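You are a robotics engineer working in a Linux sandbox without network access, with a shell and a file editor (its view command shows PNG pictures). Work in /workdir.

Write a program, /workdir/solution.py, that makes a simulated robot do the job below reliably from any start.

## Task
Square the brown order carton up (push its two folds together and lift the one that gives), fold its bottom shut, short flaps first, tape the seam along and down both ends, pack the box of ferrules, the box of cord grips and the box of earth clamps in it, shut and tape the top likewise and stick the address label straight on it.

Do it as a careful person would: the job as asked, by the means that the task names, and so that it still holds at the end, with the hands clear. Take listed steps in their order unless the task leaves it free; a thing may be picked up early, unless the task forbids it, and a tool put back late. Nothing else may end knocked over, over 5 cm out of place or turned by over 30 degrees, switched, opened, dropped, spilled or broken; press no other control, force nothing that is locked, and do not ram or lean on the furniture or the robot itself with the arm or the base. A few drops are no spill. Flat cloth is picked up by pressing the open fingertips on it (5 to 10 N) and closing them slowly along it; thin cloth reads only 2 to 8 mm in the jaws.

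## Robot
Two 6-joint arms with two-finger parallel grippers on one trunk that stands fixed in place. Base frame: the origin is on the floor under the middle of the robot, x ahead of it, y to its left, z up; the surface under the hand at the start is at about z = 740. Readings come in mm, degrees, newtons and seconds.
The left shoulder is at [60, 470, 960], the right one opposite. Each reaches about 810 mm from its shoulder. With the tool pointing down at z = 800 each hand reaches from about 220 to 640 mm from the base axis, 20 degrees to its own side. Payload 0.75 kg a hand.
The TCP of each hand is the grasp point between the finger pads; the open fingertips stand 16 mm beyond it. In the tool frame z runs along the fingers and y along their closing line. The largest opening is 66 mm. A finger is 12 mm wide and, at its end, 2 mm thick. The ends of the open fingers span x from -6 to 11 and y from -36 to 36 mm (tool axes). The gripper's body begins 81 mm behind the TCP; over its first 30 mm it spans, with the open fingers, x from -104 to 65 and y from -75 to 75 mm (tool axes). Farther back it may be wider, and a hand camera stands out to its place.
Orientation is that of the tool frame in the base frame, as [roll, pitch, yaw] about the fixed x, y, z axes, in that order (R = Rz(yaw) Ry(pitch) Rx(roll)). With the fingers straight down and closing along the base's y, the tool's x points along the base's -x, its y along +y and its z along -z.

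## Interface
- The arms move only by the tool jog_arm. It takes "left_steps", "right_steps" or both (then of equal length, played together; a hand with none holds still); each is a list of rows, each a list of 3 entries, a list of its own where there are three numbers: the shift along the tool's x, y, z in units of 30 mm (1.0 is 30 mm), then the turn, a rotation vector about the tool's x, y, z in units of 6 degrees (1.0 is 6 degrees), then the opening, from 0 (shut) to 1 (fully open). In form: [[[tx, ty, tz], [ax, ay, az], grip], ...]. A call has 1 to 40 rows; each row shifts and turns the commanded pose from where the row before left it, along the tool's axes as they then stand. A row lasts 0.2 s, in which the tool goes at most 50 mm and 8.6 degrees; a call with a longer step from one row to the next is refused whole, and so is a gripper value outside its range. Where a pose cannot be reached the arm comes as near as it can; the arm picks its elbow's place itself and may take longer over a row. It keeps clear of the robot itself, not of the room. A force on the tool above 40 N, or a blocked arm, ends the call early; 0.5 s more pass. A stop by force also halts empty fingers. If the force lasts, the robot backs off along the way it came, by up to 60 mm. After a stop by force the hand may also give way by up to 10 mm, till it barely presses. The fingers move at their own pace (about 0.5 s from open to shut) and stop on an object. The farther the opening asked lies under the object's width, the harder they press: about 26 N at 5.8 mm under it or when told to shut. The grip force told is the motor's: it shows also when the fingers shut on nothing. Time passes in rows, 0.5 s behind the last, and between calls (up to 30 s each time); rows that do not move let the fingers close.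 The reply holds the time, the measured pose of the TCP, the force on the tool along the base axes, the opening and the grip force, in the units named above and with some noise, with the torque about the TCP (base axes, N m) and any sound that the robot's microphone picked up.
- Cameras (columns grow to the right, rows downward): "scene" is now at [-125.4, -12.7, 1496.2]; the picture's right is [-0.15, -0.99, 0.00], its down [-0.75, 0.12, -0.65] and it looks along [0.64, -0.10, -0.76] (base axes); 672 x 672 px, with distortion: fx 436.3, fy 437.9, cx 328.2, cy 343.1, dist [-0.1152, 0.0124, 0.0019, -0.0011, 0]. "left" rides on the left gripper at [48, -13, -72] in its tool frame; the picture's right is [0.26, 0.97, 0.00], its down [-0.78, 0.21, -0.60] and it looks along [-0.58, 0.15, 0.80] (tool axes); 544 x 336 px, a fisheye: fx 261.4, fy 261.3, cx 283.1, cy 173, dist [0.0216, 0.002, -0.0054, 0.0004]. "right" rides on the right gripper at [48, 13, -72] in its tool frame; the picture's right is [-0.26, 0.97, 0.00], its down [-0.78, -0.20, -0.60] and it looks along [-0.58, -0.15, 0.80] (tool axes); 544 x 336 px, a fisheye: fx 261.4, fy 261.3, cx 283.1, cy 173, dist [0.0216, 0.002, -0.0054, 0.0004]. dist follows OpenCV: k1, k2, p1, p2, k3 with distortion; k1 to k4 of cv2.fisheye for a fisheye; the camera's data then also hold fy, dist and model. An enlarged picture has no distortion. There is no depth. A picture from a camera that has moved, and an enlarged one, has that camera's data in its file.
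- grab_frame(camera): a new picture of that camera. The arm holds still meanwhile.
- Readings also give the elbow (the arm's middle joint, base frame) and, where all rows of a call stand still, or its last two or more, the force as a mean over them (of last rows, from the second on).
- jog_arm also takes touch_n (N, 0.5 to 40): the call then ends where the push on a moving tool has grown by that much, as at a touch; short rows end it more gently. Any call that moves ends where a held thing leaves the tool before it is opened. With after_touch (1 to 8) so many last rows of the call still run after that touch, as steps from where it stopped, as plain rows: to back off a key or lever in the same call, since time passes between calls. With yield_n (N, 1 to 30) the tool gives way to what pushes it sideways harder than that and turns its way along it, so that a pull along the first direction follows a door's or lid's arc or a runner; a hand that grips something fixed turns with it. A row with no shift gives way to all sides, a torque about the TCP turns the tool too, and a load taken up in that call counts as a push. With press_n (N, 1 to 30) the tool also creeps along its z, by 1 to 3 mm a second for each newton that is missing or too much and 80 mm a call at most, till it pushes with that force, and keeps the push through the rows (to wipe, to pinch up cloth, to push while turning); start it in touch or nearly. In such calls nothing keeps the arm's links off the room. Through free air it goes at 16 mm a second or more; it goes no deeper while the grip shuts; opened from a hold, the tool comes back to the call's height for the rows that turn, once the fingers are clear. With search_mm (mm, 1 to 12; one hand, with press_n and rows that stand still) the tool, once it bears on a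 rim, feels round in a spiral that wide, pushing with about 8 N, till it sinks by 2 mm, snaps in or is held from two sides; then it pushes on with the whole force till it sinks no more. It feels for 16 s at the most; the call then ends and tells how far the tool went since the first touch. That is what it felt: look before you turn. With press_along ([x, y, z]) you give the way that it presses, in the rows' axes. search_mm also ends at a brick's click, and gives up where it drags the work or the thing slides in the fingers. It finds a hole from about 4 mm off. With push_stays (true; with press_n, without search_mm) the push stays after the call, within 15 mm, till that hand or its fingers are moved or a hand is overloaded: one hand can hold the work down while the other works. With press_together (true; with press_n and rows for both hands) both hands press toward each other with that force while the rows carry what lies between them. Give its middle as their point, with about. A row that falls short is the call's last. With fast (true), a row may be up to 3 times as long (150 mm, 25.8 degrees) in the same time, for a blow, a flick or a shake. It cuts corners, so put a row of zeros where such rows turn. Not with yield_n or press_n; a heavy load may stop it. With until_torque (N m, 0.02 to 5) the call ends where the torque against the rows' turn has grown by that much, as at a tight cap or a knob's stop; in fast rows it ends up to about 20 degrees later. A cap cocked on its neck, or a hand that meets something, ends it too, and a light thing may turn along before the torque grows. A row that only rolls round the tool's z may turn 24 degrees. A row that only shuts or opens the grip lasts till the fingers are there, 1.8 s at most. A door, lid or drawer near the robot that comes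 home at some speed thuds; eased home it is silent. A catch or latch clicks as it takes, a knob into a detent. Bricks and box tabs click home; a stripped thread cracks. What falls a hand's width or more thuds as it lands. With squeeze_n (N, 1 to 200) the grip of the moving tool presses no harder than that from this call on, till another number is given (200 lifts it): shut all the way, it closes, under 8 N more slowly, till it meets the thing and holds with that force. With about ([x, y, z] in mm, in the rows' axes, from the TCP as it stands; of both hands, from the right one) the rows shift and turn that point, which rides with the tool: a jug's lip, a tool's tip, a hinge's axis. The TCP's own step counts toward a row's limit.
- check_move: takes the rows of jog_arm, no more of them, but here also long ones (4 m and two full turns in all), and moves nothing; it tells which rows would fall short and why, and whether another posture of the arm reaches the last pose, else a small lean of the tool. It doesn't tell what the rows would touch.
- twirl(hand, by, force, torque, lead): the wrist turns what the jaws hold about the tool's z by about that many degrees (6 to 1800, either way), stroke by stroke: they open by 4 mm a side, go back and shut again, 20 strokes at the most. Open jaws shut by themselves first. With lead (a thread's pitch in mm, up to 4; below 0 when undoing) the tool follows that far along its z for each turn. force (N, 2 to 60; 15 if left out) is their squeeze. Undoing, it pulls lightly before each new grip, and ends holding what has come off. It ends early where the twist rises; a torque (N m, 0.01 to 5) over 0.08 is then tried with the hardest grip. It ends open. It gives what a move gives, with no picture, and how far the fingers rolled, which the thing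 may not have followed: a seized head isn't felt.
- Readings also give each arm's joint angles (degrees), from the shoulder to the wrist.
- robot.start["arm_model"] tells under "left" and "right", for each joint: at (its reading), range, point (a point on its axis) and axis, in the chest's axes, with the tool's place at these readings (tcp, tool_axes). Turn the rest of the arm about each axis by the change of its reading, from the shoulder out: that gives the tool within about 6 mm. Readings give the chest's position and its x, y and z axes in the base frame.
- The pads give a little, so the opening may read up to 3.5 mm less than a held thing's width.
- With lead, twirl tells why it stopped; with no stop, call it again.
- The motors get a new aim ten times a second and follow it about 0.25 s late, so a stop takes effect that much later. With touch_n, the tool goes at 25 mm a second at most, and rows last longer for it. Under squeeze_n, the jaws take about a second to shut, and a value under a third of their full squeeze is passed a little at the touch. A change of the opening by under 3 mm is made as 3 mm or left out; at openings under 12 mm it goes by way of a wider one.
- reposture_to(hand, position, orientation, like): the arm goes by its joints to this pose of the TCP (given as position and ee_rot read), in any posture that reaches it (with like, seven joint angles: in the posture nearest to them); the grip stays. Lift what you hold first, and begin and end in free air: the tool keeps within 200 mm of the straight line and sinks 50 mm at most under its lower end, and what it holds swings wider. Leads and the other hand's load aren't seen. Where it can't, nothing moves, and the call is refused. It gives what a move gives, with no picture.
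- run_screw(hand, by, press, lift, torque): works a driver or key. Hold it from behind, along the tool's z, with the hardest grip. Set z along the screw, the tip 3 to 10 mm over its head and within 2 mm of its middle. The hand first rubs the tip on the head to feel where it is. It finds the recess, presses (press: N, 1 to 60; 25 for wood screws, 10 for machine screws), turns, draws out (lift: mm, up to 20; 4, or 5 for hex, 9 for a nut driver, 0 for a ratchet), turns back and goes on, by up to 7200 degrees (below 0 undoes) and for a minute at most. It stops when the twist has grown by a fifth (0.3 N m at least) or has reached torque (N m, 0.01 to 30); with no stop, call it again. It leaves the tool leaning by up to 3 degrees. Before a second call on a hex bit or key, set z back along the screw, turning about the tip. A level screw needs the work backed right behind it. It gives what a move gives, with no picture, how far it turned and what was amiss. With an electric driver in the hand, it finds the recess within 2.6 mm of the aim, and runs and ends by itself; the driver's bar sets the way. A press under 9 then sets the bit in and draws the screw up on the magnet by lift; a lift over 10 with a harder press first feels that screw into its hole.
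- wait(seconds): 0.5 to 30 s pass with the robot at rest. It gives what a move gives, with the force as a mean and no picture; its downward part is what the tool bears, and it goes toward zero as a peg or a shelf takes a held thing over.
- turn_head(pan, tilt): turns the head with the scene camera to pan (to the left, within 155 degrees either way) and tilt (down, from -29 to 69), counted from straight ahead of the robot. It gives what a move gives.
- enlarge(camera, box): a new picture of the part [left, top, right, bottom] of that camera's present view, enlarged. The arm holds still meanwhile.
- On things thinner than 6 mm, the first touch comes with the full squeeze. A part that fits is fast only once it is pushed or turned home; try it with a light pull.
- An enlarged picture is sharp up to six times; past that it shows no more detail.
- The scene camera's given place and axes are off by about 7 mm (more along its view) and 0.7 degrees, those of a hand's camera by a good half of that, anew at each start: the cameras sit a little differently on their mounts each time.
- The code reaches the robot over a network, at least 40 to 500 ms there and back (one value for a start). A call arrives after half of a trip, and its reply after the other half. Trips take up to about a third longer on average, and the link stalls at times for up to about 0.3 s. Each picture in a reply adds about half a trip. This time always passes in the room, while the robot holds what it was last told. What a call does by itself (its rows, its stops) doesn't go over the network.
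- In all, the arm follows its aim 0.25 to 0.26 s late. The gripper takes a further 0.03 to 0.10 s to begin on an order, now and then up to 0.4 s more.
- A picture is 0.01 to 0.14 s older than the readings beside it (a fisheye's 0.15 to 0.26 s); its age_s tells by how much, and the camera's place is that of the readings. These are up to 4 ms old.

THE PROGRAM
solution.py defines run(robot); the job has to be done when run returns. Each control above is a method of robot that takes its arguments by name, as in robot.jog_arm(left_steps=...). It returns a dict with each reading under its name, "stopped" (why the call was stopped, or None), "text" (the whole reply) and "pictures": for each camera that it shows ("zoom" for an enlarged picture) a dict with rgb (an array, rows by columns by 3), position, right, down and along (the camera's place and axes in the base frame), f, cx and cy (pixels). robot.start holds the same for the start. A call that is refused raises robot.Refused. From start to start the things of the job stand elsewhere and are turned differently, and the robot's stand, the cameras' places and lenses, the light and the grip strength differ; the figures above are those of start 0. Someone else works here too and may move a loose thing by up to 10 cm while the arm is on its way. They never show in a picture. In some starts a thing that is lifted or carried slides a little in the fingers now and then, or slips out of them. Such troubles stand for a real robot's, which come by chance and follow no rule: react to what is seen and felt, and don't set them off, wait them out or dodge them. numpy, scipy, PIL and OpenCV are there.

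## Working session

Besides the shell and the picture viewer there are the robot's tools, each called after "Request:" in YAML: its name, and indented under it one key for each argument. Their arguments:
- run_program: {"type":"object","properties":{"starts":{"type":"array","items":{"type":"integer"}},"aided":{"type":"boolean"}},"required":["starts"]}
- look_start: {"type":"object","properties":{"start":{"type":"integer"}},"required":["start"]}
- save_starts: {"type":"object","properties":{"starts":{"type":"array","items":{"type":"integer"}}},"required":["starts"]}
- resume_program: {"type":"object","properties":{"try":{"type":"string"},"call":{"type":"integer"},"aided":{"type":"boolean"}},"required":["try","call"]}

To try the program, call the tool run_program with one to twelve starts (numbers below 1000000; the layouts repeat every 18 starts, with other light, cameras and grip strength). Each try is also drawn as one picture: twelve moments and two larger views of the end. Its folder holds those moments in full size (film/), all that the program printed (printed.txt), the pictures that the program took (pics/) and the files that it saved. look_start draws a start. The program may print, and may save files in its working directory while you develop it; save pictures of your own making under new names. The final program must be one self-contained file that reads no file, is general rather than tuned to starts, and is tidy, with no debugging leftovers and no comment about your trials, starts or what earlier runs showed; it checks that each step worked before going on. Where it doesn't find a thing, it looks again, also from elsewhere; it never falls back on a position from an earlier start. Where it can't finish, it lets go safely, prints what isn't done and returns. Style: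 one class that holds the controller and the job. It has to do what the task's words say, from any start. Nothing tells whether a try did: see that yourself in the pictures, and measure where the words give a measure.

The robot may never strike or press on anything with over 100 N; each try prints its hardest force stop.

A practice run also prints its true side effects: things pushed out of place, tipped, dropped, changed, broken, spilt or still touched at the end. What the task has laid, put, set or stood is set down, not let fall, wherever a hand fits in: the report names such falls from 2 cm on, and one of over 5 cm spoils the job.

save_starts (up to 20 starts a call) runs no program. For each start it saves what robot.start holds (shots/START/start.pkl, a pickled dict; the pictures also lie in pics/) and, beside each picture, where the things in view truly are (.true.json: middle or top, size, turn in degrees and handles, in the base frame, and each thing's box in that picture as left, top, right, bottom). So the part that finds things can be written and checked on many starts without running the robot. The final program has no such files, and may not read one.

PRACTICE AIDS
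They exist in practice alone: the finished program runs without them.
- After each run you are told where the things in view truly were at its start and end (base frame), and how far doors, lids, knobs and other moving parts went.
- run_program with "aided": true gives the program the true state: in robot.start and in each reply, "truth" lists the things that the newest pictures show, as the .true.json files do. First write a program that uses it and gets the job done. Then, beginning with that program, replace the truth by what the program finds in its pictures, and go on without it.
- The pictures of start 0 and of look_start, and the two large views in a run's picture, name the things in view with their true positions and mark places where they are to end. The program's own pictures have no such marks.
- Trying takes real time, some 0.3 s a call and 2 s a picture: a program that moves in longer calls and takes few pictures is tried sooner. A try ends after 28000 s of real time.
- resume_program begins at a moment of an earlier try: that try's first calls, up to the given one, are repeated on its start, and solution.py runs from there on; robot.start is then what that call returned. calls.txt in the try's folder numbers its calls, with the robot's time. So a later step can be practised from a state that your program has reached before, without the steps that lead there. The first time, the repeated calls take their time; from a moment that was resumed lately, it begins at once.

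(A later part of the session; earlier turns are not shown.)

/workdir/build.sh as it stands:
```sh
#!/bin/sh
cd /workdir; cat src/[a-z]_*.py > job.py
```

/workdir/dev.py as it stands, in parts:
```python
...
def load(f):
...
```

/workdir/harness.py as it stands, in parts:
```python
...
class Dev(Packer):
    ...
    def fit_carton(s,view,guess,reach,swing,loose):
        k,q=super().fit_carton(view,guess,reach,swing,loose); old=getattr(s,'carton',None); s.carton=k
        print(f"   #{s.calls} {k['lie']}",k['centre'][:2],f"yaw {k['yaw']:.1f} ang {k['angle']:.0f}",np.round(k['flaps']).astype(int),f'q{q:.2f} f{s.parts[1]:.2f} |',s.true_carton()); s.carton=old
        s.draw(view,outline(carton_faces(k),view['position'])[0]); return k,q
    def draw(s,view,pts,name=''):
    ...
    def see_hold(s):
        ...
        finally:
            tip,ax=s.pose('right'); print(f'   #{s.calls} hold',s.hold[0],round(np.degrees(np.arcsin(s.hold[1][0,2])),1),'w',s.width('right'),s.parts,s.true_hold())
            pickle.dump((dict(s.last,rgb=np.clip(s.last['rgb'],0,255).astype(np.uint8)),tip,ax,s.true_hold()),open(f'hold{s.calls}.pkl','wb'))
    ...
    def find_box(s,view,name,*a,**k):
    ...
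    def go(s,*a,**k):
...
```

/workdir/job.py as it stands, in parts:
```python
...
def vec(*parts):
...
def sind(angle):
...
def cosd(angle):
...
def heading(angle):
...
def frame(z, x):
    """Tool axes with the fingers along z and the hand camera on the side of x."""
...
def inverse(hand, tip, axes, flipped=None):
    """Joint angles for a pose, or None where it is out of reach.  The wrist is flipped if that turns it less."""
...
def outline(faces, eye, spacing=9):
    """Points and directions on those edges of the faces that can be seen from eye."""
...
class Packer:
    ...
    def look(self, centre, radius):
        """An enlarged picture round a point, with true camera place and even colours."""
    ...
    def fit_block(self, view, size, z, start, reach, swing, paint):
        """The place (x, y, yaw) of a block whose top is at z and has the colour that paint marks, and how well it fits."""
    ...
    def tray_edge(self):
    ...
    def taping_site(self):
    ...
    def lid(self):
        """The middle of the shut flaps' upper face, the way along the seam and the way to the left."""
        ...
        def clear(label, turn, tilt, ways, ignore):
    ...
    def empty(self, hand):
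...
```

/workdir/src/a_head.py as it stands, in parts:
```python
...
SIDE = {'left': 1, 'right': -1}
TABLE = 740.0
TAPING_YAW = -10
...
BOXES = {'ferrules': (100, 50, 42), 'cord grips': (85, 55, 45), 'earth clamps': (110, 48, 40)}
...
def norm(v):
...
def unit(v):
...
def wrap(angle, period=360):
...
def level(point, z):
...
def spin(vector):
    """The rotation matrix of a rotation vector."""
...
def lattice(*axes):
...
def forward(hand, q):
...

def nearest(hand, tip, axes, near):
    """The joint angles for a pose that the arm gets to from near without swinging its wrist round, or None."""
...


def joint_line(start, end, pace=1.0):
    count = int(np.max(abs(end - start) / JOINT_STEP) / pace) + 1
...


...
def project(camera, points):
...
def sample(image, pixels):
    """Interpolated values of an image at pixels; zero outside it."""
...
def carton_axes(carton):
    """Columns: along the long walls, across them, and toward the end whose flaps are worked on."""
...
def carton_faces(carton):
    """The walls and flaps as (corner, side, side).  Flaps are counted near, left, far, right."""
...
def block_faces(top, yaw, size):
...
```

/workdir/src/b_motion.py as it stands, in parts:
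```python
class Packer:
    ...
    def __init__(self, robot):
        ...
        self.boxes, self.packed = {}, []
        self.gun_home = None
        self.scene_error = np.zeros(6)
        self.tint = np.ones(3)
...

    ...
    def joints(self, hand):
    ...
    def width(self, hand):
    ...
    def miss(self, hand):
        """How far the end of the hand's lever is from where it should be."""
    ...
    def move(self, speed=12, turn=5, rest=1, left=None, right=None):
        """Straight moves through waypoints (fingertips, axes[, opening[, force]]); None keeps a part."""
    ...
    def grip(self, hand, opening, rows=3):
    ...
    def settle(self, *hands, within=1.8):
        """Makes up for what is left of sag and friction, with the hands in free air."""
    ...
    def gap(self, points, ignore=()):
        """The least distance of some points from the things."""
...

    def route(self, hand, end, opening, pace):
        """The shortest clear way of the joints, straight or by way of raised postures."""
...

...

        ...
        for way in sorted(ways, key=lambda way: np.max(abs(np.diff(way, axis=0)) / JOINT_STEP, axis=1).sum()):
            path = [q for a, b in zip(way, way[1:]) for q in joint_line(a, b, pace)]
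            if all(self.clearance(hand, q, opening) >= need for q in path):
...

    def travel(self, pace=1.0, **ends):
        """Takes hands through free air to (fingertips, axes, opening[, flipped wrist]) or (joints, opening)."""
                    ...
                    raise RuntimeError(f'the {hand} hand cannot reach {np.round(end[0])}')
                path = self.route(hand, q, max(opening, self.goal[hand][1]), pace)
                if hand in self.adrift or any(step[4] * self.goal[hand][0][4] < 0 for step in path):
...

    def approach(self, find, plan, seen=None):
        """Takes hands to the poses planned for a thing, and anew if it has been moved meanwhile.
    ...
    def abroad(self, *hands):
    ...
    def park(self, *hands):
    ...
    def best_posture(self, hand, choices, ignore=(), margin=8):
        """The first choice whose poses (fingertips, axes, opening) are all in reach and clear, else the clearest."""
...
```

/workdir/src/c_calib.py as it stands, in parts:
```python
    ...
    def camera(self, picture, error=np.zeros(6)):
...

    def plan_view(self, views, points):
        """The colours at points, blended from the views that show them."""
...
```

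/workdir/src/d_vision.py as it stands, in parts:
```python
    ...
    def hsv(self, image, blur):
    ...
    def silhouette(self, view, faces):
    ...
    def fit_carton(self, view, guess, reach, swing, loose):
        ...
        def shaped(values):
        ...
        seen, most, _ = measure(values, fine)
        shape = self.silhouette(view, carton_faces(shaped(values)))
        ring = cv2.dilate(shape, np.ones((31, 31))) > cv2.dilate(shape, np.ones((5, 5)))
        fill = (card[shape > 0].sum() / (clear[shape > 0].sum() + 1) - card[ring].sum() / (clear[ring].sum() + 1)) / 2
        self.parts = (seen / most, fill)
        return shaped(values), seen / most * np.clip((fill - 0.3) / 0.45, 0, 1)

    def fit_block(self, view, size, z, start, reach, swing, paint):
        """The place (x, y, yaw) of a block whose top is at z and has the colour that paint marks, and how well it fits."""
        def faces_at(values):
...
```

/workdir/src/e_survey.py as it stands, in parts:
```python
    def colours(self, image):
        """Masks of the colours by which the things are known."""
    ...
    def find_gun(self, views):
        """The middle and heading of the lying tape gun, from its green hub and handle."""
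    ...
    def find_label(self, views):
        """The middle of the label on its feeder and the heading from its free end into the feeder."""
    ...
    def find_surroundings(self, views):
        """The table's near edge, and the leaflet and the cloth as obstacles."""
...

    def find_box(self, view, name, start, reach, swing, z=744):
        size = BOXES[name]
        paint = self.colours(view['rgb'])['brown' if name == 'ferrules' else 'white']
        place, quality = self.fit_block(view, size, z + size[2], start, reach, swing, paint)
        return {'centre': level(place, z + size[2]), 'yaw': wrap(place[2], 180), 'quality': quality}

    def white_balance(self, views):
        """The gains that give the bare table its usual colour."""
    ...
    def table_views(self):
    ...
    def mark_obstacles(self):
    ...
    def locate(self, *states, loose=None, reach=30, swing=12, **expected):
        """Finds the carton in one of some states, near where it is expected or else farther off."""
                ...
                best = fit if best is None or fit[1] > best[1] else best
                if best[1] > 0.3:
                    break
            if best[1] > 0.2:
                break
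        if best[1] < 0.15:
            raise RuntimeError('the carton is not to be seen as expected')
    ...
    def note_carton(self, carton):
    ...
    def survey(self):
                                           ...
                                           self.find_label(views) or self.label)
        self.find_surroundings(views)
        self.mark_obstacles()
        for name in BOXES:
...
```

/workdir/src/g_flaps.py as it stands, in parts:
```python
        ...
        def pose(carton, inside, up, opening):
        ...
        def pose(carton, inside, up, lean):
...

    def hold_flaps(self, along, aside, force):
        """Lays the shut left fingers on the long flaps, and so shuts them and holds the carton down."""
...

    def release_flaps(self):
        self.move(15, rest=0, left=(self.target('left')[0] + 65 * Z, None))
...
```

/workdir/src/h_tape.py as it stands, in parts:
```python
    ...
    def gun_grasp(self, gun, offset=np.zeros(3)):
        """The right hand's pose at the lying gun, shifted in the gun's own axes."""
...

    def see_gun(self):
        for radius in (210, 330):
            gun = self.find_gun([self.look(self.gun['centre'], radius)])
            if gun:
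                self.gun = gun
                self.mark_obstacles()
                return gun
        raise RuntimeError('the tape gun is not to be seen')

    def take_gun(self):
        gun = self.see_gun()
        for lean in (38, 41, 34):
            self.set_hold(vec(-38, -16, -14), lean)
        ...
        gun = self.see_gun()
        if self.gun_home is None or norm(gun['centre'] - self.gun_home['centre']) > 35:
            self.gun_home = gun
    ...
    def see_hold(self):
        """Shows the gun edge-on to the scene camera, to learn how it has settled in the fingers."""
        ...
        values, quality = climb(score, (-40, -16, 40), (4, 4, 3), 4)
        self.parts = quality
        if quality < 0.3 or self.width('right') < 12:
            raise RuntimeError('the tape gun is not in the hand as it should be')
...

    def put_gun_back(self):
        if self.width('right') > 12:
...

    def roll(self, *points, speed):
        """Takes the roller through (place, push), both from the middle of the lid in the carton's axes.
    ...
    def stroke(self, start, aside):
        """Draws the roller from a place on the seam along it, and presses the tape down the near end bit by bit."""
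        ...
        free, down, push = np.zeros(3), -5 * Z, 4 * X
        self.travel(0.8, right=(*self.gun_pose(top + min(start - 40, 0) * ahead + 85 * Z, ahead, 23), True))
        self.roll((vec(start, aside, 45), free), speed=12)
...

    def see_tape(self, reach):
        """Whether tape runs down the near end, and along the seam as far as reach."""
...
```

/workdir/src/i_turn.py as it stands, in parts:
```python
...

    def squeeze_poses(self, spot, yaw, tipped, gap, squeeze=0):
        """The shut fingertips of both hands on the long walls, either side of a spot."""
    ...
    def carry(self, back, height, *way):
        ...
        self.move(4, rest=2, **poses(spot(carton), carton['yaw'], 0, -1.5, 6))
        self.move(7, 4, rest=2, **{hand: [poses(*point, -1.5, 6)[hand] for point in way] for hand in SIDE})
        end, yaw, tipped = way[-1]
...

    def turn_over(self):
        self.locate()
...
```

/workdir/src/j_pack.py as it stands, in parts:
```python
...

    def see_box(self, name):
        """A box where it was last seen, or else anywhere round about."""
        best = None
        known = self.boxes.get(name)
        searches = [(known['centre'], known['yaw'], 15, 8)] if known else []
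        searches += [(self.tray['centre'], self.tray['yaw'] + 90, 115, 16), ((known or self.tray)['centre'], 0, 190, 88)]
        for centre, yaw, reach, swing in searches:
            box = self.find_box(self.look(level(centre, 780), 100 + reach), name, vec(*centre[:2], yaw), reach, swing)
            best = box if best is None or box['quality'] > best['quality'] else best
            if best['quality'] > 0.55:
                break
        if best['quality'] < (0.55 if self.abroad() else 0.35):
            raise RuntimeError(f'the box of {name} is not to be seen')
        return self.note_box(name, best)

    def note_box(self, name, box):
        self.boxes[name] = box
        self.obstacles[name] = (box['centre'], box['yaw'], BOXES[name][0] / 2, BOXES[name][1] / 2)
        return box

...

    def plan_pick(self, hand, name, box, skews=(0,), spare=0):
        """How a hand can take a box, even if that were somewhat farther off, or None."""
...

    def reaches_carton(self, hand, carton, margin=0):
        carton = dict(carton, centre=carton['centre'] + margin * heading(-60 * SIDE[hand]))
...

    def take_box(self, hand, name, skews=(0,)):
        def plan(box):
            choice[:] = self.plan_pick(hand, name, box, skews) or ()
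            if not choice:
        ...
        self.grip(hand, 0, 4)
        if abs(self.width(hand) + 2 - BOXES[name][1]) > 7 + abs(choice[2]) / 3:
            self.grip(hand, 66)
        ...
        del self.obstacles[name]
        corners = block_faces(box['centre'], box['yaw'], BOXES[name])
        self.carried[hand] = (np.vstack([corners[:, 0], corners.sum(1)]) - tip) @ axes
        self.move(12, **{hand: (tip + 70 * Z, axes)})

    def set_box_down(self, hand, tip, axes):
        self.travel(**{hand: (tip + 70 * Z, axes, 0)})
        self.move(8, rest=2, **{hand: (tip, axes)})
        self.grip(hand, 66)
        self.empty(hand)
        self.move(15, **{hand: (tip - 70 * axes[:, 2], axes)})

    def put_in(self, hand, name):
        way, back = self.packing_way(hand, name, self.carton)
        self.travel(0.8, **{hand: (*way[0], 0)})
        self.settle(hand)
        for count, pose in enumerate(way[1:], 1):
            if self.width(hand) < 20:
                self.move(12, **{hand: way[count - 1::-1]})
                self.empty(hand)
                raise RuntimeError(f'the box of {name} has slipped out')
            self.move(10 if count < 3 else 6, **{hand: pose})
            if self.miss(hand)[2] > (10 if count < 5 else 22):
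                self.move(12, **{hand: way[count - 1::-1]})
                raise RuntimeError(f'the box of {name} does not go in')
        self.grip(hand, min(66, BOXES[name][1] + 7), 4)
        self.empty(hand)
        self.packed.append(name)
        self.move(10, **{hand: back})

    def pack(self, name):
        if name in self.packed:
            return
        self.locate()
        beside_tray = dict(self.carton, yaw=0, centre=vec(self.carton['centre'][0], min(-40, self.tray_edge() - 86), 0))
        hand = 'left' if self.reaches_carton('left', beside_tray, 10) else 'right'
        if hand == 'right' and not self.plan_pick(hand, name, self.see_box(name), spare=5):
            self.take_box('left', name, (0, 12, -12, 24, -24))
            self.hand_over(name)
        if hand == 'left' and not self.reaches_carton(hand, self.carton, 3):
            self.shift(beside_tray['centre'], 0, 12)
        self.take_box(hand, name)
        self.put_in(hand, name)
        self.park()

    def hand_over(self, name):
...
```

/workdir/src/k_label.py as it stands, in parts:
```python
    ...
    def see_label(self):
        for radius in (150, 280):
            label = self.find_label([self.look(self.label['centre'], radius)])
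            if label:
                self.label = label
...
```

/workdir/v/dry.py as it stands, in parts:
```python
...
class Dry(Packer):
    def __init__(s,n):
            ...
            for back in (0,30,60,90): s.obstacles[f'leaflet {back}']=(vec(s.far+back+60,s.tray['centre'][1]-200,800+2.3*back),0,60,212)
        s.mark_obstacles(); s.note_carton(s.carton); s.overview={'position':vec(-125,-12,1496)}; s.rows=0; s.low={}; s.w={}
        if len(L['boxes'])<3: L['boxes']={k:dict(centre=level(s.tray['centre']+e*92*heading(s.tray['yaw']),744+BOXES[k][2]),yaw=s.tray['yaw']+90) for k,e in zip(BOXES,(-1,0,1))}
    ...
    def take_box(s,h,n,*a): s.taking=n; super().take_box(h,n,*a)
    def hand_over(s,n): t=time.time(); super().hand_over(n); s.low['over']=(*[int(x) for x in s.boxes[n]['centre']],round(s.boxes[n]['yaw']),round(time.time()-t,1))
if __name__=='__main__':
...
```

```bash
cd /workdir/v && cat > t1.py <<'E'
from dry import *
d=Dry(13); d.carton.update(lie='upright',flaps=[0]*4,angle=90)
for lie in ('legs','upright'):
 for x in (360,385):
  for name in ('spot','mid','over'):
   o=[]
   for t,a in ((66,104),(66,108),(69,108),(69,112),(72,117),(78,117),(78,123)):
      for y in range(-130,-300,-1):
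        d.carton.update(lie=lie,centre=vec(x,y,0),yaw=-10); top,ahead,left=d.lid(); spot=top+40*ahead-11*left; over=spot-11*1.7*left
        ax=frame(-sind(t)*heading(-10+a)-cosd(t)*Z,Z)
        if not all((q:=inverse('left',p,ax)) is not None and q[2]>18 for p in {'over':(over+72*Z,over+50*Z),'spot':(spot+5*Z,),'mid':((over+spot)/2+22*Z,)}[name]): break
      o.append(f'{t}/{a}: {y}')
   print(lie,x,name,*o)
for n in range(18): d=Dry(n); print(n,d.taping_site()[:2],end=' ')
E
python3 t1.py
```

```text
legs 360 spot 66/104: -216 66/108: -223 69/108: -227 69/112: -233 72/117: -241 78/117: -245 78/123: -247
legs 360 mid 66/104: -207 66/108: -214 69/108: -219 69/112: -225 72/117: -234 78/117: -239 78/123: -241
legs 360 over 66/104: -189 66/108: -196 69/108: -203 69/112: -209 72/117: -220 78/117: -230 78/123: -231
legs 385 spot 66/104: -199 66/108: -207 69/108: -211 69/112: -218 72/117: -227 78/117: -231 78/123: -235
legs 385 mid 66/104: -190 66/108: -198 69/108: -204 69/112: -210 72/117: -220 78/117: -225 78/123: -229
legs 385 over 66/104: -172 66/108: -180 69/108: -187 69/112: -194 72/117: -206 78/117: -216 78/123: -220
upright 360 spot 66/104: -206 66/108: -213 69/108: -215 69/112: -220 72/117: -226 78/117: -223 78/123: -226
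upright 360 mid 66/104: -202 66/108: -209 69/108: -211 69/112: -217 72/117: -223 78/117: -222 78/123: -225
upright 360 over 66/104: -198 66/108: -205 69/108: -209 69/112: -214 72/117: -221 78/117: -223 78/123: -225
upright 385 spot 66/104: -189 66/108: -197 69/108: -198 69/112: -205 72/117: -212 78/117: -209 78/123: -213
upright 385 mid 66/104: -185 66/108: -193 69/108: -195 69/112: -202 72/117: -209 78/117: -208 78/123: -212
upright 385 over 66/104: -182 66/108: -190 69/108: -193 69/112: -199 72/117: -208 78/117: -209 78/123: -213
0 [ 360. -159.] 1 [ 360. -150.] 2 [ 360. -150.] 3 [ 360. -150.] 4 [ 392. -160.] 5 [ 360. -150.] 6 [ 360. -150.] 7 [ 360. -150.] 8 [ 360. -150.] 9 [ 360. -150.] 10 [ 360. -150.] 11 [ 360. -150.] 12 [ 360. -150.] 13 [ 360. -201.] 14 [ 360. -150.] 15 [ 360. -150.] 16 [ 360. -160.] 17 [ 360. -150.] 
```

```bash
cd /workdir && cp -r src src_bak097 && cat > v/e1.py <<'E'
import sys; sys.path.insert(0,'/workdir/v')
from ed import *
cut('src/d_vision.py',"        shape = self.silhouette(view, carton_faces(shaped(values)))\n","    def fit_block",'''        shape = self.silhouette(view, carton_faces(shaped(values)))
        table = self.silhouette(view, np.array([(vec(self.near + 10, -700, TABLE), 500 * X, 1100 * Y)]))
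        ring = cv2.dilate(shape, np.ones((31, 31))) * table > cv2.dilate(shape, np.ones((5, 5)))
        coloured = shape * self.hsv(view['rgb'], 1.5)[1] > 0.33
        inside, outside = (card[part].sum() / (clear[part].sum() + 1) for part in (coloured, ring))
        return shaped(values), seen / most * np.clip((inside - outside - 0.2) / 1.1, 0, 1)

''')
sub('src/e_survey.py',("if best[1] > 0.3:","if best[1] > 0.33:"),("if best[1] > 0.2:","if best[1] > 0.24:"),("if best[1] < 0.15:","if best[1] < 0.17:"),
 ("        self.find_surroundings(views)\n","        self.gun_home = self.gun\n        self.find_surroundings(views)\n"))
sub('src/a_head.py',("        self.gun_home = None\n","        self.near = 200\n") ) if 'self.gun_home = None' in open('/workdir/src/a_head.py').read() else sub('src/b_motion.py',("        self.gun_home = None\n","        self.near = 200\n"))
sub('src/a_head.py',("def nearest(hand,",'''def in_reach(hand, tip, axes, flipped=None):
    """Whether a pose can be reached with the elbow still somewhat bent."""
    q = inverse(hand, tip, axes, flipped)
    return q is not None and q[2] > 18


def nearest(hand,'''))
cut('src/g_flaps.py',"    def hold_flaps(","    def release_flaps",'''    def hold_way(self, along, aside):
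        """Poses that bring the shut left fingers down on the long flaps; None for one that is out of reach."""
        top, ahead, left = self.lid()
        spot = top + along * ahead + aside * left
        over = spot + min(0, aside) * 1.7 * left
        slants = [frame(-sind(tilt) * heading(self.carton['yaw'] + angle) - cosd(tilt) * Z, Z)
                  for tilt, angle in ((66, 104), (66, 108), (69, 112), (72, 117), (78, 117))]
        return [next(((tip, axes, 0) for axes in slants if in_reach('left', tip, axes)), None)
                for tip in (over + 72 * Z, over + 50 * Z, (over + spot) / 2 + 22 * Z, spot + 5 * Z)]

    def hold_flaps(self, along, aside):
        """Shuts the long flaps and holds the carton down with the left hand."""
        way = self.hold_way(along, aside)
        if not all(way):
            raise RuntimeError('the long flaps are out of reach')
        self.travel(left=way[0])
        self.move(6, left=[way[1], (*way[2], -3 * Z)])
        self.move(6, rest=2, left=(*way[3], -16 * Z))

''')
cut('src/h_tape.py',"    def see_gun(","    def take_gun",'''    def see_gun(self):
        for radius in (210, 330, None):
            gun = self.find_gun([self.look(self.gun['centre'], radius)] if radius else self.table_views())
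            if gun:
                self.gun = gun
                self.mark_obstacles()
                return gun
        raise RuntimeError('the tape gun is not to be seen')

''')
sub('src/h_tape.py',('''        gun = self.see_gun()
        for lean in''','''        left_at = self.gun['centre']
        gun = self.see_gun()
        for lean in'''),
("if self.gun_home is None or norm(gun['centre'] - self.gun_home['centre']) > 35:","if norm(gun['centre'] - left_at) > 35:"),
("        self.parts = quality\n",""))
cut('src/h_tape.py',"    def put_gun_back(","    def roll(",'''    def lower_gun(self):
        """Brings the gun back to lie flat over its place."""
        self.travel(right=(*self.gun_grasp(self.gun_home, 70 * Z), 0))

    def put_gun_back(self):
        if self.width('right') > 12:
            self.lower_gun()
        self.gun = self.gun_home
        if self.width('right') > 12:
            self.settle('right')
            self.move(12, right=[self.gun_grasp(self.gun, 12 * Z), self.gun_grasp(self.gun, 5 * Z)])
            self.load['right'] = (np.zeros(3), 0)
            self.move(rest=2, right=self.gun_grasp(self.gun, -Z))
            self.grip('right', 66, 4)
            self.move(22, right=self.gun_grasp(self.gun, vec(-40, 0, 66)))
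        self.empty('right')
        self.mark_obstacles()
        self.park('right')
        self.see_gun()

    def tidy_gun(self):
        """Lays the gun in its place again if it has slid or fallen."""
        for _ in range(2):
            if norm(self.gun['centre'] - self.gun_home['centre']) > 30 or abs(wrap(self.gun['yaw'] - self.gun_home['yaw'])) > 15:
                self.take_gun()
                self.put_gun_back()

''')
cut('src/h_tape.py',"    def see_tape(",None,'''    def taped(self, *places):
        """Where the last view of the carton shows tape, on a lattice from the middle of the lid in the carton's axes."""
        points = self.lid()[0] + lattice(*places) @ carton_axes(self.carton).T
        return sample(self.colours(self.view['rgb'])['orange'], project(self.view, points)) > 0.5

    def see_tape(self, reach):
        """Whether tape runs down the near end, and along the seam as far as reach."""
        return (self.taped(np.arange(-90, reach + 1, 5), (-12, 12), (0,)).reshape(-1, 2).any(1).all()
                and self.taped((-103.5,), (-12, 12), np.arange(-10, -41, -5)).reshape(2, -1).any(0).all())

    def lay_strip(self, first, hold, start, reach):
        self.shift(self.taping_site(), TAPING_YAW, 32 if all(self.hold_way(hold[0], hold[1] - 6)) else 10)
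        self.take_gun()
        self.see_hold()
        self.locate()
        self.hold_flaps(*hold)
        if self.locate(loose={3: (35, 90)} if first else None, flaps=[90] * 4, reach=15)['flaps'][3] < 80:
            raise RuntimeError('the long flaps are not held shut')
        self.carton['flaps'] = [90] * 4
        for aside in (2, 9, -6):
            self.stroke(start, aside)
            self.lower_gun()
            self.locate(reach=15)
            if self.see_tape(reach):
                break
            self.see_hold()
        self.release_flaps()
        self.put_gun_back()

    def tape(self, first):
        """Shuts the long flaps and tapes the near part of the seam; the second strip overlaps the first."""
        hold, start, reach = ((40, -11), -50, -60) if first else ((0, 48), 66, 90)
        self.locate(loose=dict.fromkeys((1, 3), (35, 90)) if first else None)
        if not self.see_tape(reach):
            self.lay_strip(first, hold, start, reach)
        self.tidy_gun()
        self.locate(flaps=[90] * 4)
        if not self.see_tape(reach):
            raise RuntimeError('the tape does not cover the seam and its end')
''')
cut('src/i_turn.py',"    def squeeze_poses(","        self.move(7, 4, rest=2",'''    def squeeze_poses(self, spot, yaw, tipped, gap, squeeze=0, skew=0):
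        """The shut fingertips of both hands on the long walls, either side of a spot."""
        lean = 5 if self.carton['lie'] == 'upright' else 0
        left, axle = heading(yaw + 90), heading(yaw + skew + 94)
        return {hand: (spot + side * (73.5 + gap) * left,
                       spin((tipped + 5) * axle) @ frame(-side * cosd(lean) * axle - sind(lean) * Z, -Z), 0,
                       squeeze * (0.15 * Z - side * left)) for hand, side in SIDE.items()}

    def carry(self, back, height, *way):
        """Squeezes the long walls between both hands' fingertips and takes them through (place, yaw, tipped forward)."""
        def beside(carton, up, gap, squeeze=0):
            spot = level(carton['centre'] - back * heading(carton['yaw']), TABLE + height)
            for skew in np.linspace(0, 5 - carton['yaw'], 6):
                if all(in_reach(hand, *pose[:2], True) for hand, pose in poses(spot, carton['yaw'], 0, -6, 0, skew).items()):
                    break
            return poses(spot + up * Z, carton['yaw'], 0, gap, squeeze, skew)

        poses = self.squeeze_poses
        carton = self.approach(self.locate, lambda carton: {
            hand: (*pose[:3], True) for hand, pose in beside(carton, 10, 30).items()}, self.carton)
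        self.move(10, **beside(carton, 0, 10))
        self.settle(*SIDE)
        self.move(4, rest=2, **beside(carton, 0, -1.5, 6))
''')
cut('src/i_turn.py',"    def turn_over(",None,'''    def see_lie(self, *states):
        """Finds the carton after a turn.  Either way up it has the same outline, but only bottom up it shows tape."""
        if self.locate(*states)['lie'] != 'side':
            self.carton = dict(self.carton, lie='legs', flaps=[90] * 4)
            if self.taped(np.arange(-80, 81, 10), (0,), (0,)).mean() < 0.4:
                self.locate(lie='upright', flaps=[0] * 4)

    def turn_over(self):
        self.locate()
        site, yaw = self.turning_site()
        upright = {'lie': 'upright', 'flaps': [0] * 4, 'centre': site, 'yaw': yaw}
        if self.carton['lie'] == 'legs':
            end = site + 35 * heading(yaw)
            self.quarter_turn(125.5, 255, 156, end, yaw)
            self.see_lie(dict(upright, lie='side', angle=180 - self.carton['angle'], centre=end), {}, upright)
        if self.carton['lie'] == 'side':
            self.quarter_turn(122, 230, 114, site + 16 * heading(yaw), yaw)
            self.see_lie(upright, {})
        if self.carton['lie'] != 'upright':
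            raise RuntimeError('the carton is not upright')
''')
E
python3 v/e1.py && grep -n "self.near = \|gun_home" src/*.py
```

```text
src/b_motion.py:18:        self.near = 200
src/e_survey.py:63:        self.near = grid[np.argmax(np.convolve(masks['wood'][:, lane].mean(1) > 0.8, np.ones(8), 'valid') == 8), 0, 0]
src/e_survey.py:156:        self.gun_home = self.gun
src/h_tape.py:40:            self.gun_home = gun
src/h_tape.py:84:        self.travel(right=(*self.gun_grasp(self.gun_home, 70 * Z), 0))
src/h_tape.py:89:        self.gun = self.gun_home
src/h_tape.py:105:            if norm(self.gun['centre'] - self.gun_home['centre']) > 30 or abs(wrap(self.gun['yaw'] - self.gun_home['yaw'])) > 15:
```

```bash
cd /workdir && cat > v/e2.py <<'E'
import sys; sys.path.insert(0,'/workdir/v')
from ed import *
sub('src/b_motion.py',("def route(self, hand, end, opening, pace):","def route(self, hand, end, opening):"),
("for q in joint_line(a, b, pace)]","for q in joint_line(a, b, 0.8 if self.holding[hand] else 1)]"),
("def travel(self, pace=1.0, **ends):","def travel(self, **ends):"),
("max(opening, self.goal[hand][1]), pace)","max(opening, self.goal[hand][1]))"))
sub('src/a_head.py',("def joint_line(start, end, pace=1.0):","def joint_line(start, end, pace):"))
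sub('src/h_tape.py',("self.travel(0.8, right=","self.travel(right="),
('''        for radius in (210, 330, None):
            gun = self.find_gun([self.look(self.gun['centre'], radius)] if radius else self.table_views())
''','''        for views in self.looks(self.gun['centre'], 210, 330):
            gun = self.find_gun(views)
'''))
sub('src/k_label.py',('''        for radius in (150, 280):
            label = self.find_label([self.look(self.label['centre'], radius)])
''','''        for views in self.looks(self.label['centre'], 150, 280):
            label = self.find_label(views)
'''))
sub('src/c_calib.py',("    def plan_view(self",'''    def look_by_hand(self, centre):
        """A picture from above a place, taken by the hand on that side."""
        hand = 'left' if centre[1] > -60 else 'right'
        outward = unit(level(centre - vec(60, 470 * SIDE[hand], 0), 0))
        slants = [frame(sind(tilt) * outward - cosd(tilt) * Z, -outward) for tilt in (-20, -5, 10, 25)]
        poses = [(level(centre, TABLE) + axes @ vec(85, 0, -270), axes, 66) for axes in slants]
        self.travel(**{hand: next((pose for pose in poses if in_reach(hand, *pose[:2])), poses[-1])})
        self.grip(hand, 66, rows=2)
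        view = self.camera(self.robot.grab_frame(camera=hand)['pictures'][hand])
        (tip, axes), (read, read_axes) = self.pose(hand), forward(hand, self.joints(hand) - self.offset[hand])
        turn = axes @ read_axes.T
        view.update(position=tip + turn @ (view['position'] - read), axes=turn @ view['axes'], rgb=np.float32(view['rgb']))
        self.park(hand)
        return dict(view, rgb=np.float32(view['rgb'] * self.white_balance([view])))

    def looks(self, centre, *radii):
        """Ever wider views for a thing that was last seen at a place; with both hands free, also a view from above."""
        for radius in radii:
            yield [self.look(centre, radius)]
        if not self.abroad():
            yield self.table_views()
            yield [self.look_by_hand(centre)]

    def plan_view(self'''))
cut('src/j_pack.py',"    def see_box(","    def note_box(",'''    def see_box(self, name):
        """A box where it was last seen, or else anywhere round about, or from above in the carton or the tray."""
        best = None
        known, tray, carton = self.boxes.get(name), self.tray['centre'], self.carton['centre']
        searches = [(known['centre'], known['yaw'], 15, 8, False)] if known else []
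        searches += [(tray, self.tray['yaw'] + 90, 115, 16, False), (known['centre'] if known else tray, 0, 190, 88, False)]
        if known and not self.abroad():
            searches += [(carton, 0, 190, 88, False), (carton, 0, 130, 88, True), (tray, 0, 130, 88, True)]
        for centre, yaw, reach, swing, by_hand in searches:
            view = self.look_by_hand(centre) if by_hand else self.look(level(centre, 780), 100 + reach)
            box = self.find_box(view, name, vec(*centre[:2], yaw), reach, swing)
            best = box if best is None or box['quality'] > best['quality'] else best
            if best['quality'] > 0.55:
                break
        if best['quality'] < (0.55 if self.abroad() else 0.35):
            raise RuntimeError(f'the box of {name} is not to be seen')
        return self.note_box(name, best)

''')
sub('src/e_survey.py',('''    def find_box(self, view, name, start, reach, swing, z=744):
        size = BOXES[name]
        paint = self.colours(view['rgb'])['brown' if name == 'ferrules' else 'white']
        place, quality = self.fit_block(view, size, z + size[2], start, reach, swing, paint)
        return {'centre': level(place, z + size[2]), 'yaw': wrap(place[2], 180), 'quality': quality}
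''','''    def find_box(self, view, name, start, reach, swing):
        size, top = BOXES[name], TABLE + 4 + BOXES[name][2]
        paint = self.colours(view['rgb'])['brown' if name == 'ferrules' else 'white']
        place, quality = self.fit_block(view, size, top, start, reach, swing, paint)
        return {'centre': level(place, top), 'yaw': wrap(place[2], 180), 'quality': quality}
'''))
cut('src/j_pack.py',"    def plan_pick(","    def reaches_carton",'''    def plan_pick(self, hand, name, box, anyhow=False, spare=0):
        """How a hand can take a box, even if that were somewhat farther off, or None.

        Only a box that is taken squarely and with the hand leaning well over can go into the carton.
        """
        box = dict(box, centre=box['centre'] + spare * heading(-55 * SIDE[hand]))
        choices = [(end, lean, skew) for leans in ((34, 40, 46), (20, 5))[:1 + anyhow]
                   for skew in ((0, 12, -12, 24, -24) if anyhow else (0,)) for end in (1, -1) for lean in leans]
        return self.best_posture(hand, ((choice, [self.box_grasp(name, box, *choice, back) for back in (0, 70)])
                                        for choice in choices), ignore=(name,))

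''')
sub('src/j_pack.py',("def take_box(self, hand, name, skews=(0,)):","def take_box(self, hand, name, anyhow=False):"),
("self.plan_pick(hand, name, box, skews) or ()","self.plan_pick(hand, name, box, anyhow) or ()"),
("if abs(self.width(hand) + 2 - BOXES[name][1]) > 7 + abs(choice[2]) / 3:","if not BOXES[name][2] - 6 < self.width(hand) < BOXES[name][1] + 5 + abs(choice[2]) / 3:"),
('''        corners = block_faces(box['centre'], box['yaw'], BOXES[name])
        self.carried[hand] = (np.vstack([corners[:, 0], corners.sum(1)]) - tip) @ axes
''','''        hull = lattice(np.linspace(-0.5, 0.5, 7), np.linspace(-0.5, 0.5, 4), (-1, 0)) * BOXES[name]
        self.carried[hand] = (box['centre'] + hull @ spin(Z * box['yaw']).T - tip) @ axes
'''))
cut('src/j_pack.py',"    def set_box_down(",None,'''    def set_box_down(self, hand, tip, axes):
        self.travel(**{hand: (tip + 70 * Z, axes, 0)})
        if self.width(hand) > 20:
            self.move(8, rest=2, **{hand: (tip, axes)})
            self.grip(hand, 66)
            self.move(15, **{hand: (tip - 70 * axes[:, 2], axes)})
        self.empty(hand)

    def put_in(self, hand, name):
        carton = self.approach(self.locate, lambda carton: {hand: (*self.packing_way(hand, name, carton)[0][0], 0)}, self.carton)
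        way, back = self.packing_way(hand, name, carton)
        for count, pose in enumerate(way[1:], 1):
            if self.width(hand) < 20:
                self.move(12, **{hand: way[count - 1::-1]})
                self.empty(hand)
                raise RuntimeError(f'the box of {name} has slipped out')
            self.move(10 if count < 3 else 6, **{hand: pose})
            if self.miss(hand)[2] > (10 if count < 5 else 22):
                back = way[count - 1::-1]
                if self.pose(hand)[0][2] < TABLE + 88:
                    break
                self.move(12, **{hand: back})
                raise RuntimeError(f'the box of {name} does not go in')
        self.grip(hand, min(66, BOXES[name][1] + 7), 4)
        self.empty(hand)
        self.packed.append(name)
        self.move(10, **{hand: back})

    def hand_over(self, name, taker):
        """Moves a box to a free spot of the table or the tray where a hand can take it for packing."""
        giver = next((hand for hand in SIDE if self.plan_pick(hand, name, self.boxes[name], True)), 'left')
        self.take_box(giver, name, True)
        _, tip, axes = self.holding[giver]
        box, size = self.boxes[name], BOXES[name]
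        footprint = lattice(np.linspace(-0.5, 0.5, 7), (-0.5, 0, 0.5), (-1,)) * size
        spots = lattice(np.arange(self.near + 70, 560, 12), np.arange(-150, 151, 12), (TABLE + size[2],))
        for spot, turn in itertools.product(sorted(spots, key=lambda spot: norm(spot[:2] - (self.near + 120, 0))),
                                            (0, 15, -15, 30, -30, 45, -45, 60, -60, 90, -90)):
            base = spot + footprint @ spin(Z * (box['yaw'] + turn)).T
            on_tray = np.all(abs((base - self.tray['centre']) @ spin(Z * self.tray['yaw']))[:, :2] < (132, 58))
            if self.gap(base, ('tray',) * int(on_tray)) < 14:
                continue
            moved = dict(box, centre=spot + 4 * on_tray * Z, yaw=box['yaw'] + turn)
            pose = moved['centre'] + spin(Z * turn) @ (tip - box['centre']), spin(Z * turn) @ axes
            poses = [(pose[0] + shift, pose[1], 66) for shift in (25 * Z, 70 * Z - 10 * SIDE[giver] * Y, -70 * pose[1][:, 2])]
            if self.best_posture(giver, [(pose, poses)]) and self.plan_pick(taker, name, moved, spare=12):
                self.set_box_down(giver, *pose)
                self.note_box(name, moved)
                self.park()
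                return
        raise RuntimeError(f'there is no room to hand the box of {name} over')

    def pack(self, name):
        if name in self.packed:
            return
        carton, box = self.locate(), self.see_box(name)
        if np.all(abs((box['centre'] - carton['centre']) @ carton_axes(carton))[:2] < (90, 60)):
            self.packed.append(name)
            del self.obstacles[name]
            return
        beside_tray = dict(carton, yaw=0, centre=vec(carton['centre'][0], min(-40, self.tray_edge() - 86), 0))
        hand = 'left' if self.reaches_carton('left', beside_tray, 10) else 'right'
        if not self.plan_pick(hand, name, box, spare=5 * (hand == 'right')):
            self.hand_over(name, hand)
        if not self.reaches_carton(hand, carton, 3):
            self.shift(beside_tray['centre'] if hand == 'left' else self.turning_site()[0], 0, 12)
        self.take_box(hand, name)
        self.put_in(hand, name)
        self.park()
''')
sub('harness.py',(" f{s.parts[1]:.2f} |"," f0 |"),("'w',s.width('right'),s.parts,","'w',s.width('right'),"))
sub('v/dry.py',("s.mark_obstacles(); s.note_carton(s.carton); s.overview","s.gun_home=s.gun; s.mark_obstacles(); s.note_carton(s.carton); s.overview"),
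("def hand_over(s,n): t=time.time(); super().hand_over(n)","def taped(s,*a): return np.zeros(3)\n    def hand_over(s,n,h): t=time.time(); super().hand_over(n,h)"))
E
python3 v/e2.py && sh v/dryall.sh | grep -v '^(\|^None'
```

```text
0 1092s/14 7:site=(335, -246, 0, 2.4) 8:by=r 9:by=r 10:by=r 13:l:plat=5 15:hide=14,turn=-35,tilt=25
1 984s/12 1:l:ferr=5 7:site=(349, -98, 0, 2.5) 8:by=l 9:by=l 10:by=l 13:l:plat=5 15:hide=23,turn=-35,tilt=25
2 1006s/13 7:site=(349, -138, 0, 2.9) 8:by=l 9:by=l 10:by=l 13:l:plat=5 15:hide=16,turn=-35,tilt=25
3 980s/13 1:l:ferr=6 7:site=(335, -148, 0, 3.0) 8:by=l 9:by=l 10:by=l 13:l:plat=5 15:hide=14,turn=-35,tilt=25
4 1098s/12 1:l:ferr=5 7:site=(395, -248, 0, 1.3) 8:by=r 9:by=r 10:over=(418, 6, 784, 2, 0.1),by=r 15:hide=10,turn=-35,tilt=25
5 987s/11 7:site=(335, -95, 0, 2.7) 8:by=l 9:by=l 10:by=l 13:l:plat=5 15:hide=17,turn=-35,tilt=25
6 998s/15 1:l:eart=6 7:site=(335, -175, 0, 1.7) 8:over=(290, -30, 782, -38, 1.2),by=r 9:by=r 10:by=r 13:l:plat=5 15:hide=16,turn=-35,tilt=25
7 993s/14 1:l:ferr=6 7:site=(335, -198, 0, 3.4) 8:by=r 9:by=r 10:over=(340, 42, 784, 2, 0.5),by=r 13:l:plat=5 15:hide=13,turn=-35,tilt=25
8 996s/12 7:site=(335, -100, 0, 2.5) 8:by=l 9:by=l 10:by=l 13:l:plat=5 15:hide=18,turn=-35,tilt=25
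9 1005s/12 7:site=(335, -148, 0, 2.7) 8:by=l 9:by=l 10:by=l 13:l:plat=5 15:hide=15,turn=-35,tilt=25
10 1018s/13 7:site=(335, -222, 0, 2.9) 8:by=r 9:by=r 10:over=(344, 42, 784, -89, 0.4),by=r 13:l:plat=5 15:hide=10,turn=-25,tilt=25
11 978s/12 7:site=(335, -48, 0, 3.0) 8:by=l 9:by=l 10:by=l 13:l:plat=5 15:hide=20,turn=-35,tilt=25
12 997s/14 7:site=(335, -199, 0, 5.5) 8:by=r 9:by=r 10:over=(366, 42, 784, 2, 0.3),by=r 13:l:plat=5 15:hide=5,turn=-35,tilt=25
13 1096s/16 1:r:roll=-1 4:r:plat=-1 6:r:plat=-1 7:site=(335, -272, -3, 1.2),l:cord=6 8:by=r 9:by=r 10:by=r 12:r:plat=-1 13:l:plat=5 14:r:plat=-1 15:hide=13,l:clot=5,turn=-35,tilt=25
14 994s/12 7:site=(335, -93, 0, 3.0) 8:by=l 9:by=l 10:by=l 13:l:plat=5 15:hide=25,turn=-45,tilt=25
15 1061s/19 7:site=(335, -213, 0, 3.1) 8:by=r 9:over=(478, -6, 785, 84, 6.0),by=r 10:over=(358, 54, 784, 90, 0.3),by=r 13:l:plat=5 15:hide=11,l:clot=3,turn=-15,tilt=25,l:plat=4
16 1087s/17 7:site=(335, -248, 0, 1.9) 8:by=r 9:by=r 10:by=r 13:l:plat=5 15:hide=7,turn=-35,tilt=25
17 983s/12 1:l:ferr=6 7:site=(353, -79, 0, 2.3) 8:by=l 9:by=l 10:by=l 13:l:plat=5 15:hide=16,turn=-35,tilt=25
```

```bash
cd /workdir/v && V=4 python3 dry.py 13 | cut -c1-170 | grep -B1 -A1 "hit r:plat" | head -20; V=4 python3 dry.py 13 | grep -v hit | cut -c1-120 | tail -12
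```

```text
    put_gun_back 1352 r 4 [ 329. -625.  757.] [ -54.   22.  147.  102.   37. -164.]
        hit r:plat -1 [ 93.  14. -69.] [ 174. -641.  815.]
        hit r:plat -1 [ 93.  14. -69.] [ 174. -641.  815.]
    put_gun_back 1353 r 5 [ 290. -633.  824.] [ -64.    3.  150.   74.   41. -139.]
    roll 1373 r 7 [ 100. -131.  974.] [121.  -1. 142.  94. -74.  67.]
    roll 1373 r 12 [  64. -137. 1064.] [128. -14. 134. 101. -80.  46.]
    lower_gun 1341 r 59 [ 329. -625.  828.] [ -54.    4.  147.   79.   37. -134.]
    release_flaps 1247 l 6 [ 397. -218.  994.] [ 57.  59.  27.  45.  40. 130.]
    park 541 l 20 [ 301.  470. 1055.] [  0. -22. 110.   0.  92.   0.]
    lower_gun 1341 r 2 [ 329. -625.  828.] [ -54.    4.  147.   79.   37. -134.]
    put_gun_back 1349 r 7 [ 329. -625.  763.] [ -54.   20.  147.  100.   37. -161.]
    put_gun_back 1351 r 3 [ 329. -625.  757.] [ -54.   22.  147.  102.   37. -164.]
    put_gun_back 1352 r 4 [ 329. -625.  757.] [ -54.   22.  147.  102.   37. -164.]
    put_gun_back 1353 r 5 [ 290. -633.  824.] [ -64.    3.  150.   74.   41. -139.]
    park 541 r 21 [ 301. -470. 1055.] [  0. -22. 110.   0.  92.   0.]
13 1096s/12 1:r:roll=-1 4:r:plat=-1 6:r:plat=-1 7:site=(335, -272, -3, 1.8),l:cord=6 8:by=r 9:by=r 10:by=r 12:r:plat=-1 
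```

```bash
cd /workdir && cat > solution.py <<'E'
import sys; sys.path.insert(0,'/workdir')
from harness import *
class D(Dev):
    def survey(s):
        super().survey()
        for f,k in ((s.find_gun,'gun'),(s.find_label,'label')):
            try:
                c=getattr(s,k); v=s.look_by_hand(c['centre']); r=f([v]); s.draw(v,c['centre'][None],'hand'); print('   byhand',k,r and ((r['centre']-c['centre'])[:2],r['yaw']-c['yaw']))
            except Exception as e: print('   byhand',k,repr(e))
    def put_in(s,h,name):
        super().put_in(h,name)
        try:
            c=s.carton['centre']; v=s.look_by_hand(c); b=s.find_box(v,name,vec(*c[:2],0),130,88); s.draw(v,outline(block_faces(b['centre'],b['yaw'],BOXES[name])[:1],v['position'],4)[0],'hand'); print('   byhand box',(b['centre']-c)[:2])
        except Exception as e: print('   byhand',repr(e))
def run(robot):
    d=D(robot); d.verbose=('put_in',); d.go(tries=3)
E
./build.sh; python3 -c "import solution; print('ok')"; python3 -m pyflakes job.py 2>&1 | head
```

```text
ok
python3.13: No module named pyflakes
```

```bash
cd /workdir && sed -i 's/d.go(tries=3)/d.go(upto=0,tries=3)/' solution.py && tail -2 solution.py
```

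```text
def run(robot):
    d=D(robot); d.verbose=('put_in',); d.go(upto=0,tries=3)
```

Request:
run_program:
  starts: [13,15]
  aided: true

```text
start 13: the program ran to its end; ended at 168 s after 74 calls; force stops 0; side effects: none; picture: runs/103_start13/film.png
truly, at the start (base frame, mm): brown order carton middle [391.0, -241.0, 742.0], turned -111.0 degrees; box of ferrules middle [285.0, -22.0, 765.0], turned -88.0 degrees; brown order carton inside top [345.0, -223.0, 813.0], turned -111.0 degrees; box of cord grips middle [377.0, -23.0, 766.0], turned -95.0 degrees; box of earth clamps middle [469.0, -24.0, 764.0], turned -89.0 degrees; address label middle [437.0, 147.0, 815.0], turned -96.0 degrees; order tray middle [377.0, -23.0, 745.0], turned -91.0 degrees; label feeder middle [470.0, 143.0, 777.0], turned -96.0 degrees; brown order carton back wall middle [340.0, -372.0, 751.0], turned to 178.0 degrees (shut 90.0, open 0.0); brown order carton back bottom flap middle [255.0, -338.0, 751.0], turned to 0.0 degrees (shut 90.0, open 0.0); brown order carton back top flap middle [425.0, -405.0, 751.0], turned to 0.0 degrees (shut 90.0, open 0.0); brown order carton left bottom flap middle [321.0, -181.0, 748.0], turned to 0.0 degrees (shut 90.0, open 0.0); brown order carton left wall middle [402.0, -213.0, 748.0], turned to 2.0 degrees (shut 90.0, open 0.0); brown order carton front bottom flap middle [306.0, -208.0, 742.0], turned to 0.0 degrees (shut 90.0, open 0.0); brown order carton front top flap middle [476.0, -275.0, 742.0], turned to 0.0 degrees (shut 90.0, open 0.0); brown order carton left top flap middle [483.0, -245.0, 748.0], turned to 0.0 degrees (shut 90.0, open 0.0)
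truly, at the end (base frame, mm): brown order carton middle [391.0, -241.0, 742.0], turned -111.0 degrees; box of ferrules middle [285.0, -22.0, 765.0], turned -88.0 degrees; brown order carton inside top [345.0, -223.0, 813.0], turned -111.0 degrees; box of cord grips middle [377.0, -23.0, 766.0], turned -95.0 degrees; box of earth clamps middle [469.0, -24.0, 764.0], turned -89.0 degrees; address label middle [437.0, 147.0, 815.0], turned -96.0 degrees; green tape gun middle [345.0, -597.0, 769.0], turned 10.0 degrees; brown order carton back wall middle [340.0, -372.0, 751.0], turned to 178.0 degrees (shut 90.0, open 0.0); brown order carton right bottom flap middle [247.0, -368.0, 744.0], turned to -0.0 degrees (shut 90.0, open 0.0); brown order carton back bottom flap middle [255.0, -338.0, 751.0], turned to 0.0 degrees (shut 90.0, open 0.0); brown order carton back top flap middle [425.0, -405.0, 751.0], turned to 0.0 degrees (shut 90.0, open 0.0); orange work t-shirt middle [523.0, 369.0, 780.0], its own corners (two of the hem, then the upper outer ends) [[401.0, 372.0, 742.0], [532.0, 381.0, 742.0], [425.0, 256.0, 749.0], [438.0, 433.0, 741.0]], the middle of its top edge [638.0, 343.0, 745.0], 14% lying open; brown order carton front bottom flap middle [306.0, -208.0, 742.0], turned to 0.0 degrees (shut 90.0, open 0.0); brown order carton front top flap middle [476.0, -275.0, 742.0], turned to 0.0 degrees (shut 90.0, open 0.0); brown order carton left wall middle [402.0, -213.0, 748.0], turned to 2.0 degrees (shut 90.0, open 0.0); brown order carton left bottom flap middle [321.0, -181.0, 748.0], turned to 0.0 degrees (shut 90.0, open 0.0)
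truly, parts that move: brown order carton back wall turns from 90 (shut) to 0 (open) degrees: 178 at the start, 178 to 178 on the way, 178 at the end; brown order carton back bottom flap turns from 90 (shut) to 0 (open) degrees: 0 at the start, 0 to 0 on the way, 0 at the end; brown order carton back top flap turns from 90 (shut) to 0 (open) degrees: 0 at the start, 0 to 0 on the way, 0 at the end; brown order carton left bottom flap turns from 90 (shut) to 0 (open) degrees: 0 at the start, 0 to 0 on the way, 0 at the end; brown order carton left wall turns from 90 (shut) to 0 (open) degrees: 2 at the start, 2 to 2 on the way, 2 at the end; brown order carton front bottom flap turns from 90 (shut) to 0 (open) degrees: 0 at the start, 0 to 0 on the way, 0 at the end; brown order carton front top flap turns from 90 (shut) to 0 (open) degrees: 0 at the start, 0 to 0 on the way, 0 at the end; brown order carton left top flap turns from 90 (shut) to 0 (open) degrees: 0 at the start, 0 to 0 on the way, 0 at the end
stage 1 real 217

start 15: the program ran to its end; ended at 167 s after 74 calls; force stops 0; side effects: none; picture: runs/103_start15/film.png
truly, at the start (base frame, mm): box of ferrules middle [364.0, 35.0, 765.0], turned 1.0 degrees; brown order carton inside top [474.0, -144.0, 813.0], turned -102.0 degrees; box of cord grips middle [367.0, 127.0, 766.0], turned -6.0 degrees; box of earth clamps middle [371.0, 218.0, 764.0], turned 0.0 degrees; address label middle [555.0, 250.0, 815.0], turned -101.0 degrees; brown order carton back bottom flap middle [403.0, -272.0, 751.0], turned to 0.0 degrees (shut 90.0, open 0.0); brown order carton front bottom flap middle [433.0, -135.0, 742.0], turned to 0.0 degrees (shut 90.0, open 0.0); brown order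 carton left bottom flap middle [443.0, -106.0, 748.0], turned to 0.0 degrees (shut 90.0, open 0.0); brown order carton back wall middle [492.0, -291.0, 751.0], turned to 178.0 degrees (shut 90.0, open 0.0); order tray middle [367.0, 127.0, 745.0], turned -2.0 degrees; brown order carton left wall middle [528.0, -125.0, 748.0], turned to 2.0 degrees (shut 90.0, open 0.0); brown order carton back top flap middle [582.0, -310.0, 751.0], turned to 0.0 degrees (shut 90.0, open 0.0); brown order carton front top flap middle [611.0, -174.0, 742.0], turned to 0.0 degrees (shut 90.0, open 0.0); brown order carton left top flap middle [614.0, -143.0, 748.0], turned to 0.0 degrees (shut 90.0, open 0.0); label feeder middle [587.0, 243.0, 777.0], turned -101.0 degrees; green tape gun middle [446.0, -512.0, 769.0], turned 7.0 degrees
truly, at the end (base frame, mm): brown order carton middle [522.0, -154.0, 742.0], turned -102.0 degrees; box of ferrules middle [364.0, 35.0, 765.0], turned 1.0 degrees; brown order carton inside top [474.0, -144.0, 813.0], turned -102.0 degrees; box of cord grips middle [367.0, 127.0, 766.0], turned -6.0 degrees; box of earth clamps middle [371.0, 218.0, 764.0], turned 0.0 degrees; address label middle [555.0, 250.0, 815.0], turned -101.0 degrees; green tape gun middle [446.0, -512.0, 769.0], turned 7.0 degrees; brown order carton right bottom flap middle [401.0, -302.0, 744.0], turned to -0.0 degrees (shut 90.0, open 0.0); brown order carton back bottom flap middle [403.0, -272.0, 751.0], turned to 0.0 degrees (shut 90.0, open 0.0); brown order carton back wall middle [492.0, -291.0, 751.0], turned to 178.0 degrees (shut 90.0, open 0.0); orange work t-shirt middle [623.0, 469.0, 780.0], its own corners (two of the hem, then the upper outer ends) [[501.0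, 472.0, 742.0], [632.0, 481.0, 742.0], [525.0, 356.0, 749.0], [537.0, 534.0, 741.0]], the middle of its top edge [738.0, 443.0, 745.0], 14% lying open; brown order carton back top flap middle [582.0, -310.0, 751.0], turned to 0.0 degrees (shut 90.0, open 0.0)
truly, parts that move: brown order carton back bottom flap turns from 90 (shut) to 0 (open) degrees: 0 at the start, 0 to 0 on the way, 0 at the end; brown order carton front bottom flap turns from 90 (shut) to 0 (open) degrees: 0 at the start, 0 to 0 on the way, 0 at the end; brown order carton left bottom flap turns from 90 (shut) to 0 (open) degrees: 0 at the start, 0 to 0 on the way, 0 at the end; brown order carton back wall turns from 90 (shut) to 0 (open) degrees: 178 at the start, 178 to 178 on the way, 178 at the end; brown order carton left wall turns from 90 (shut) to 0 (open) degrees: 2 at the start, 2 to 2 on the way, 2 at the end; brown order carton back top flap turns from 90 (shut) to 0 (open) degrees: 0 at the start, 0 to 0 on the way, 0 at the end; brown order carton front top flap turns from 90 (shut) to 0 (open) degrees: 0 at the start, 0 to 0 on the way, 0 at the end; brown order carton left top flap turns from 90 (shut) to 0 (open) degrees: 0 at the start, 0 to 0 on the way, 0 at the end
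stage 1 real 218
```

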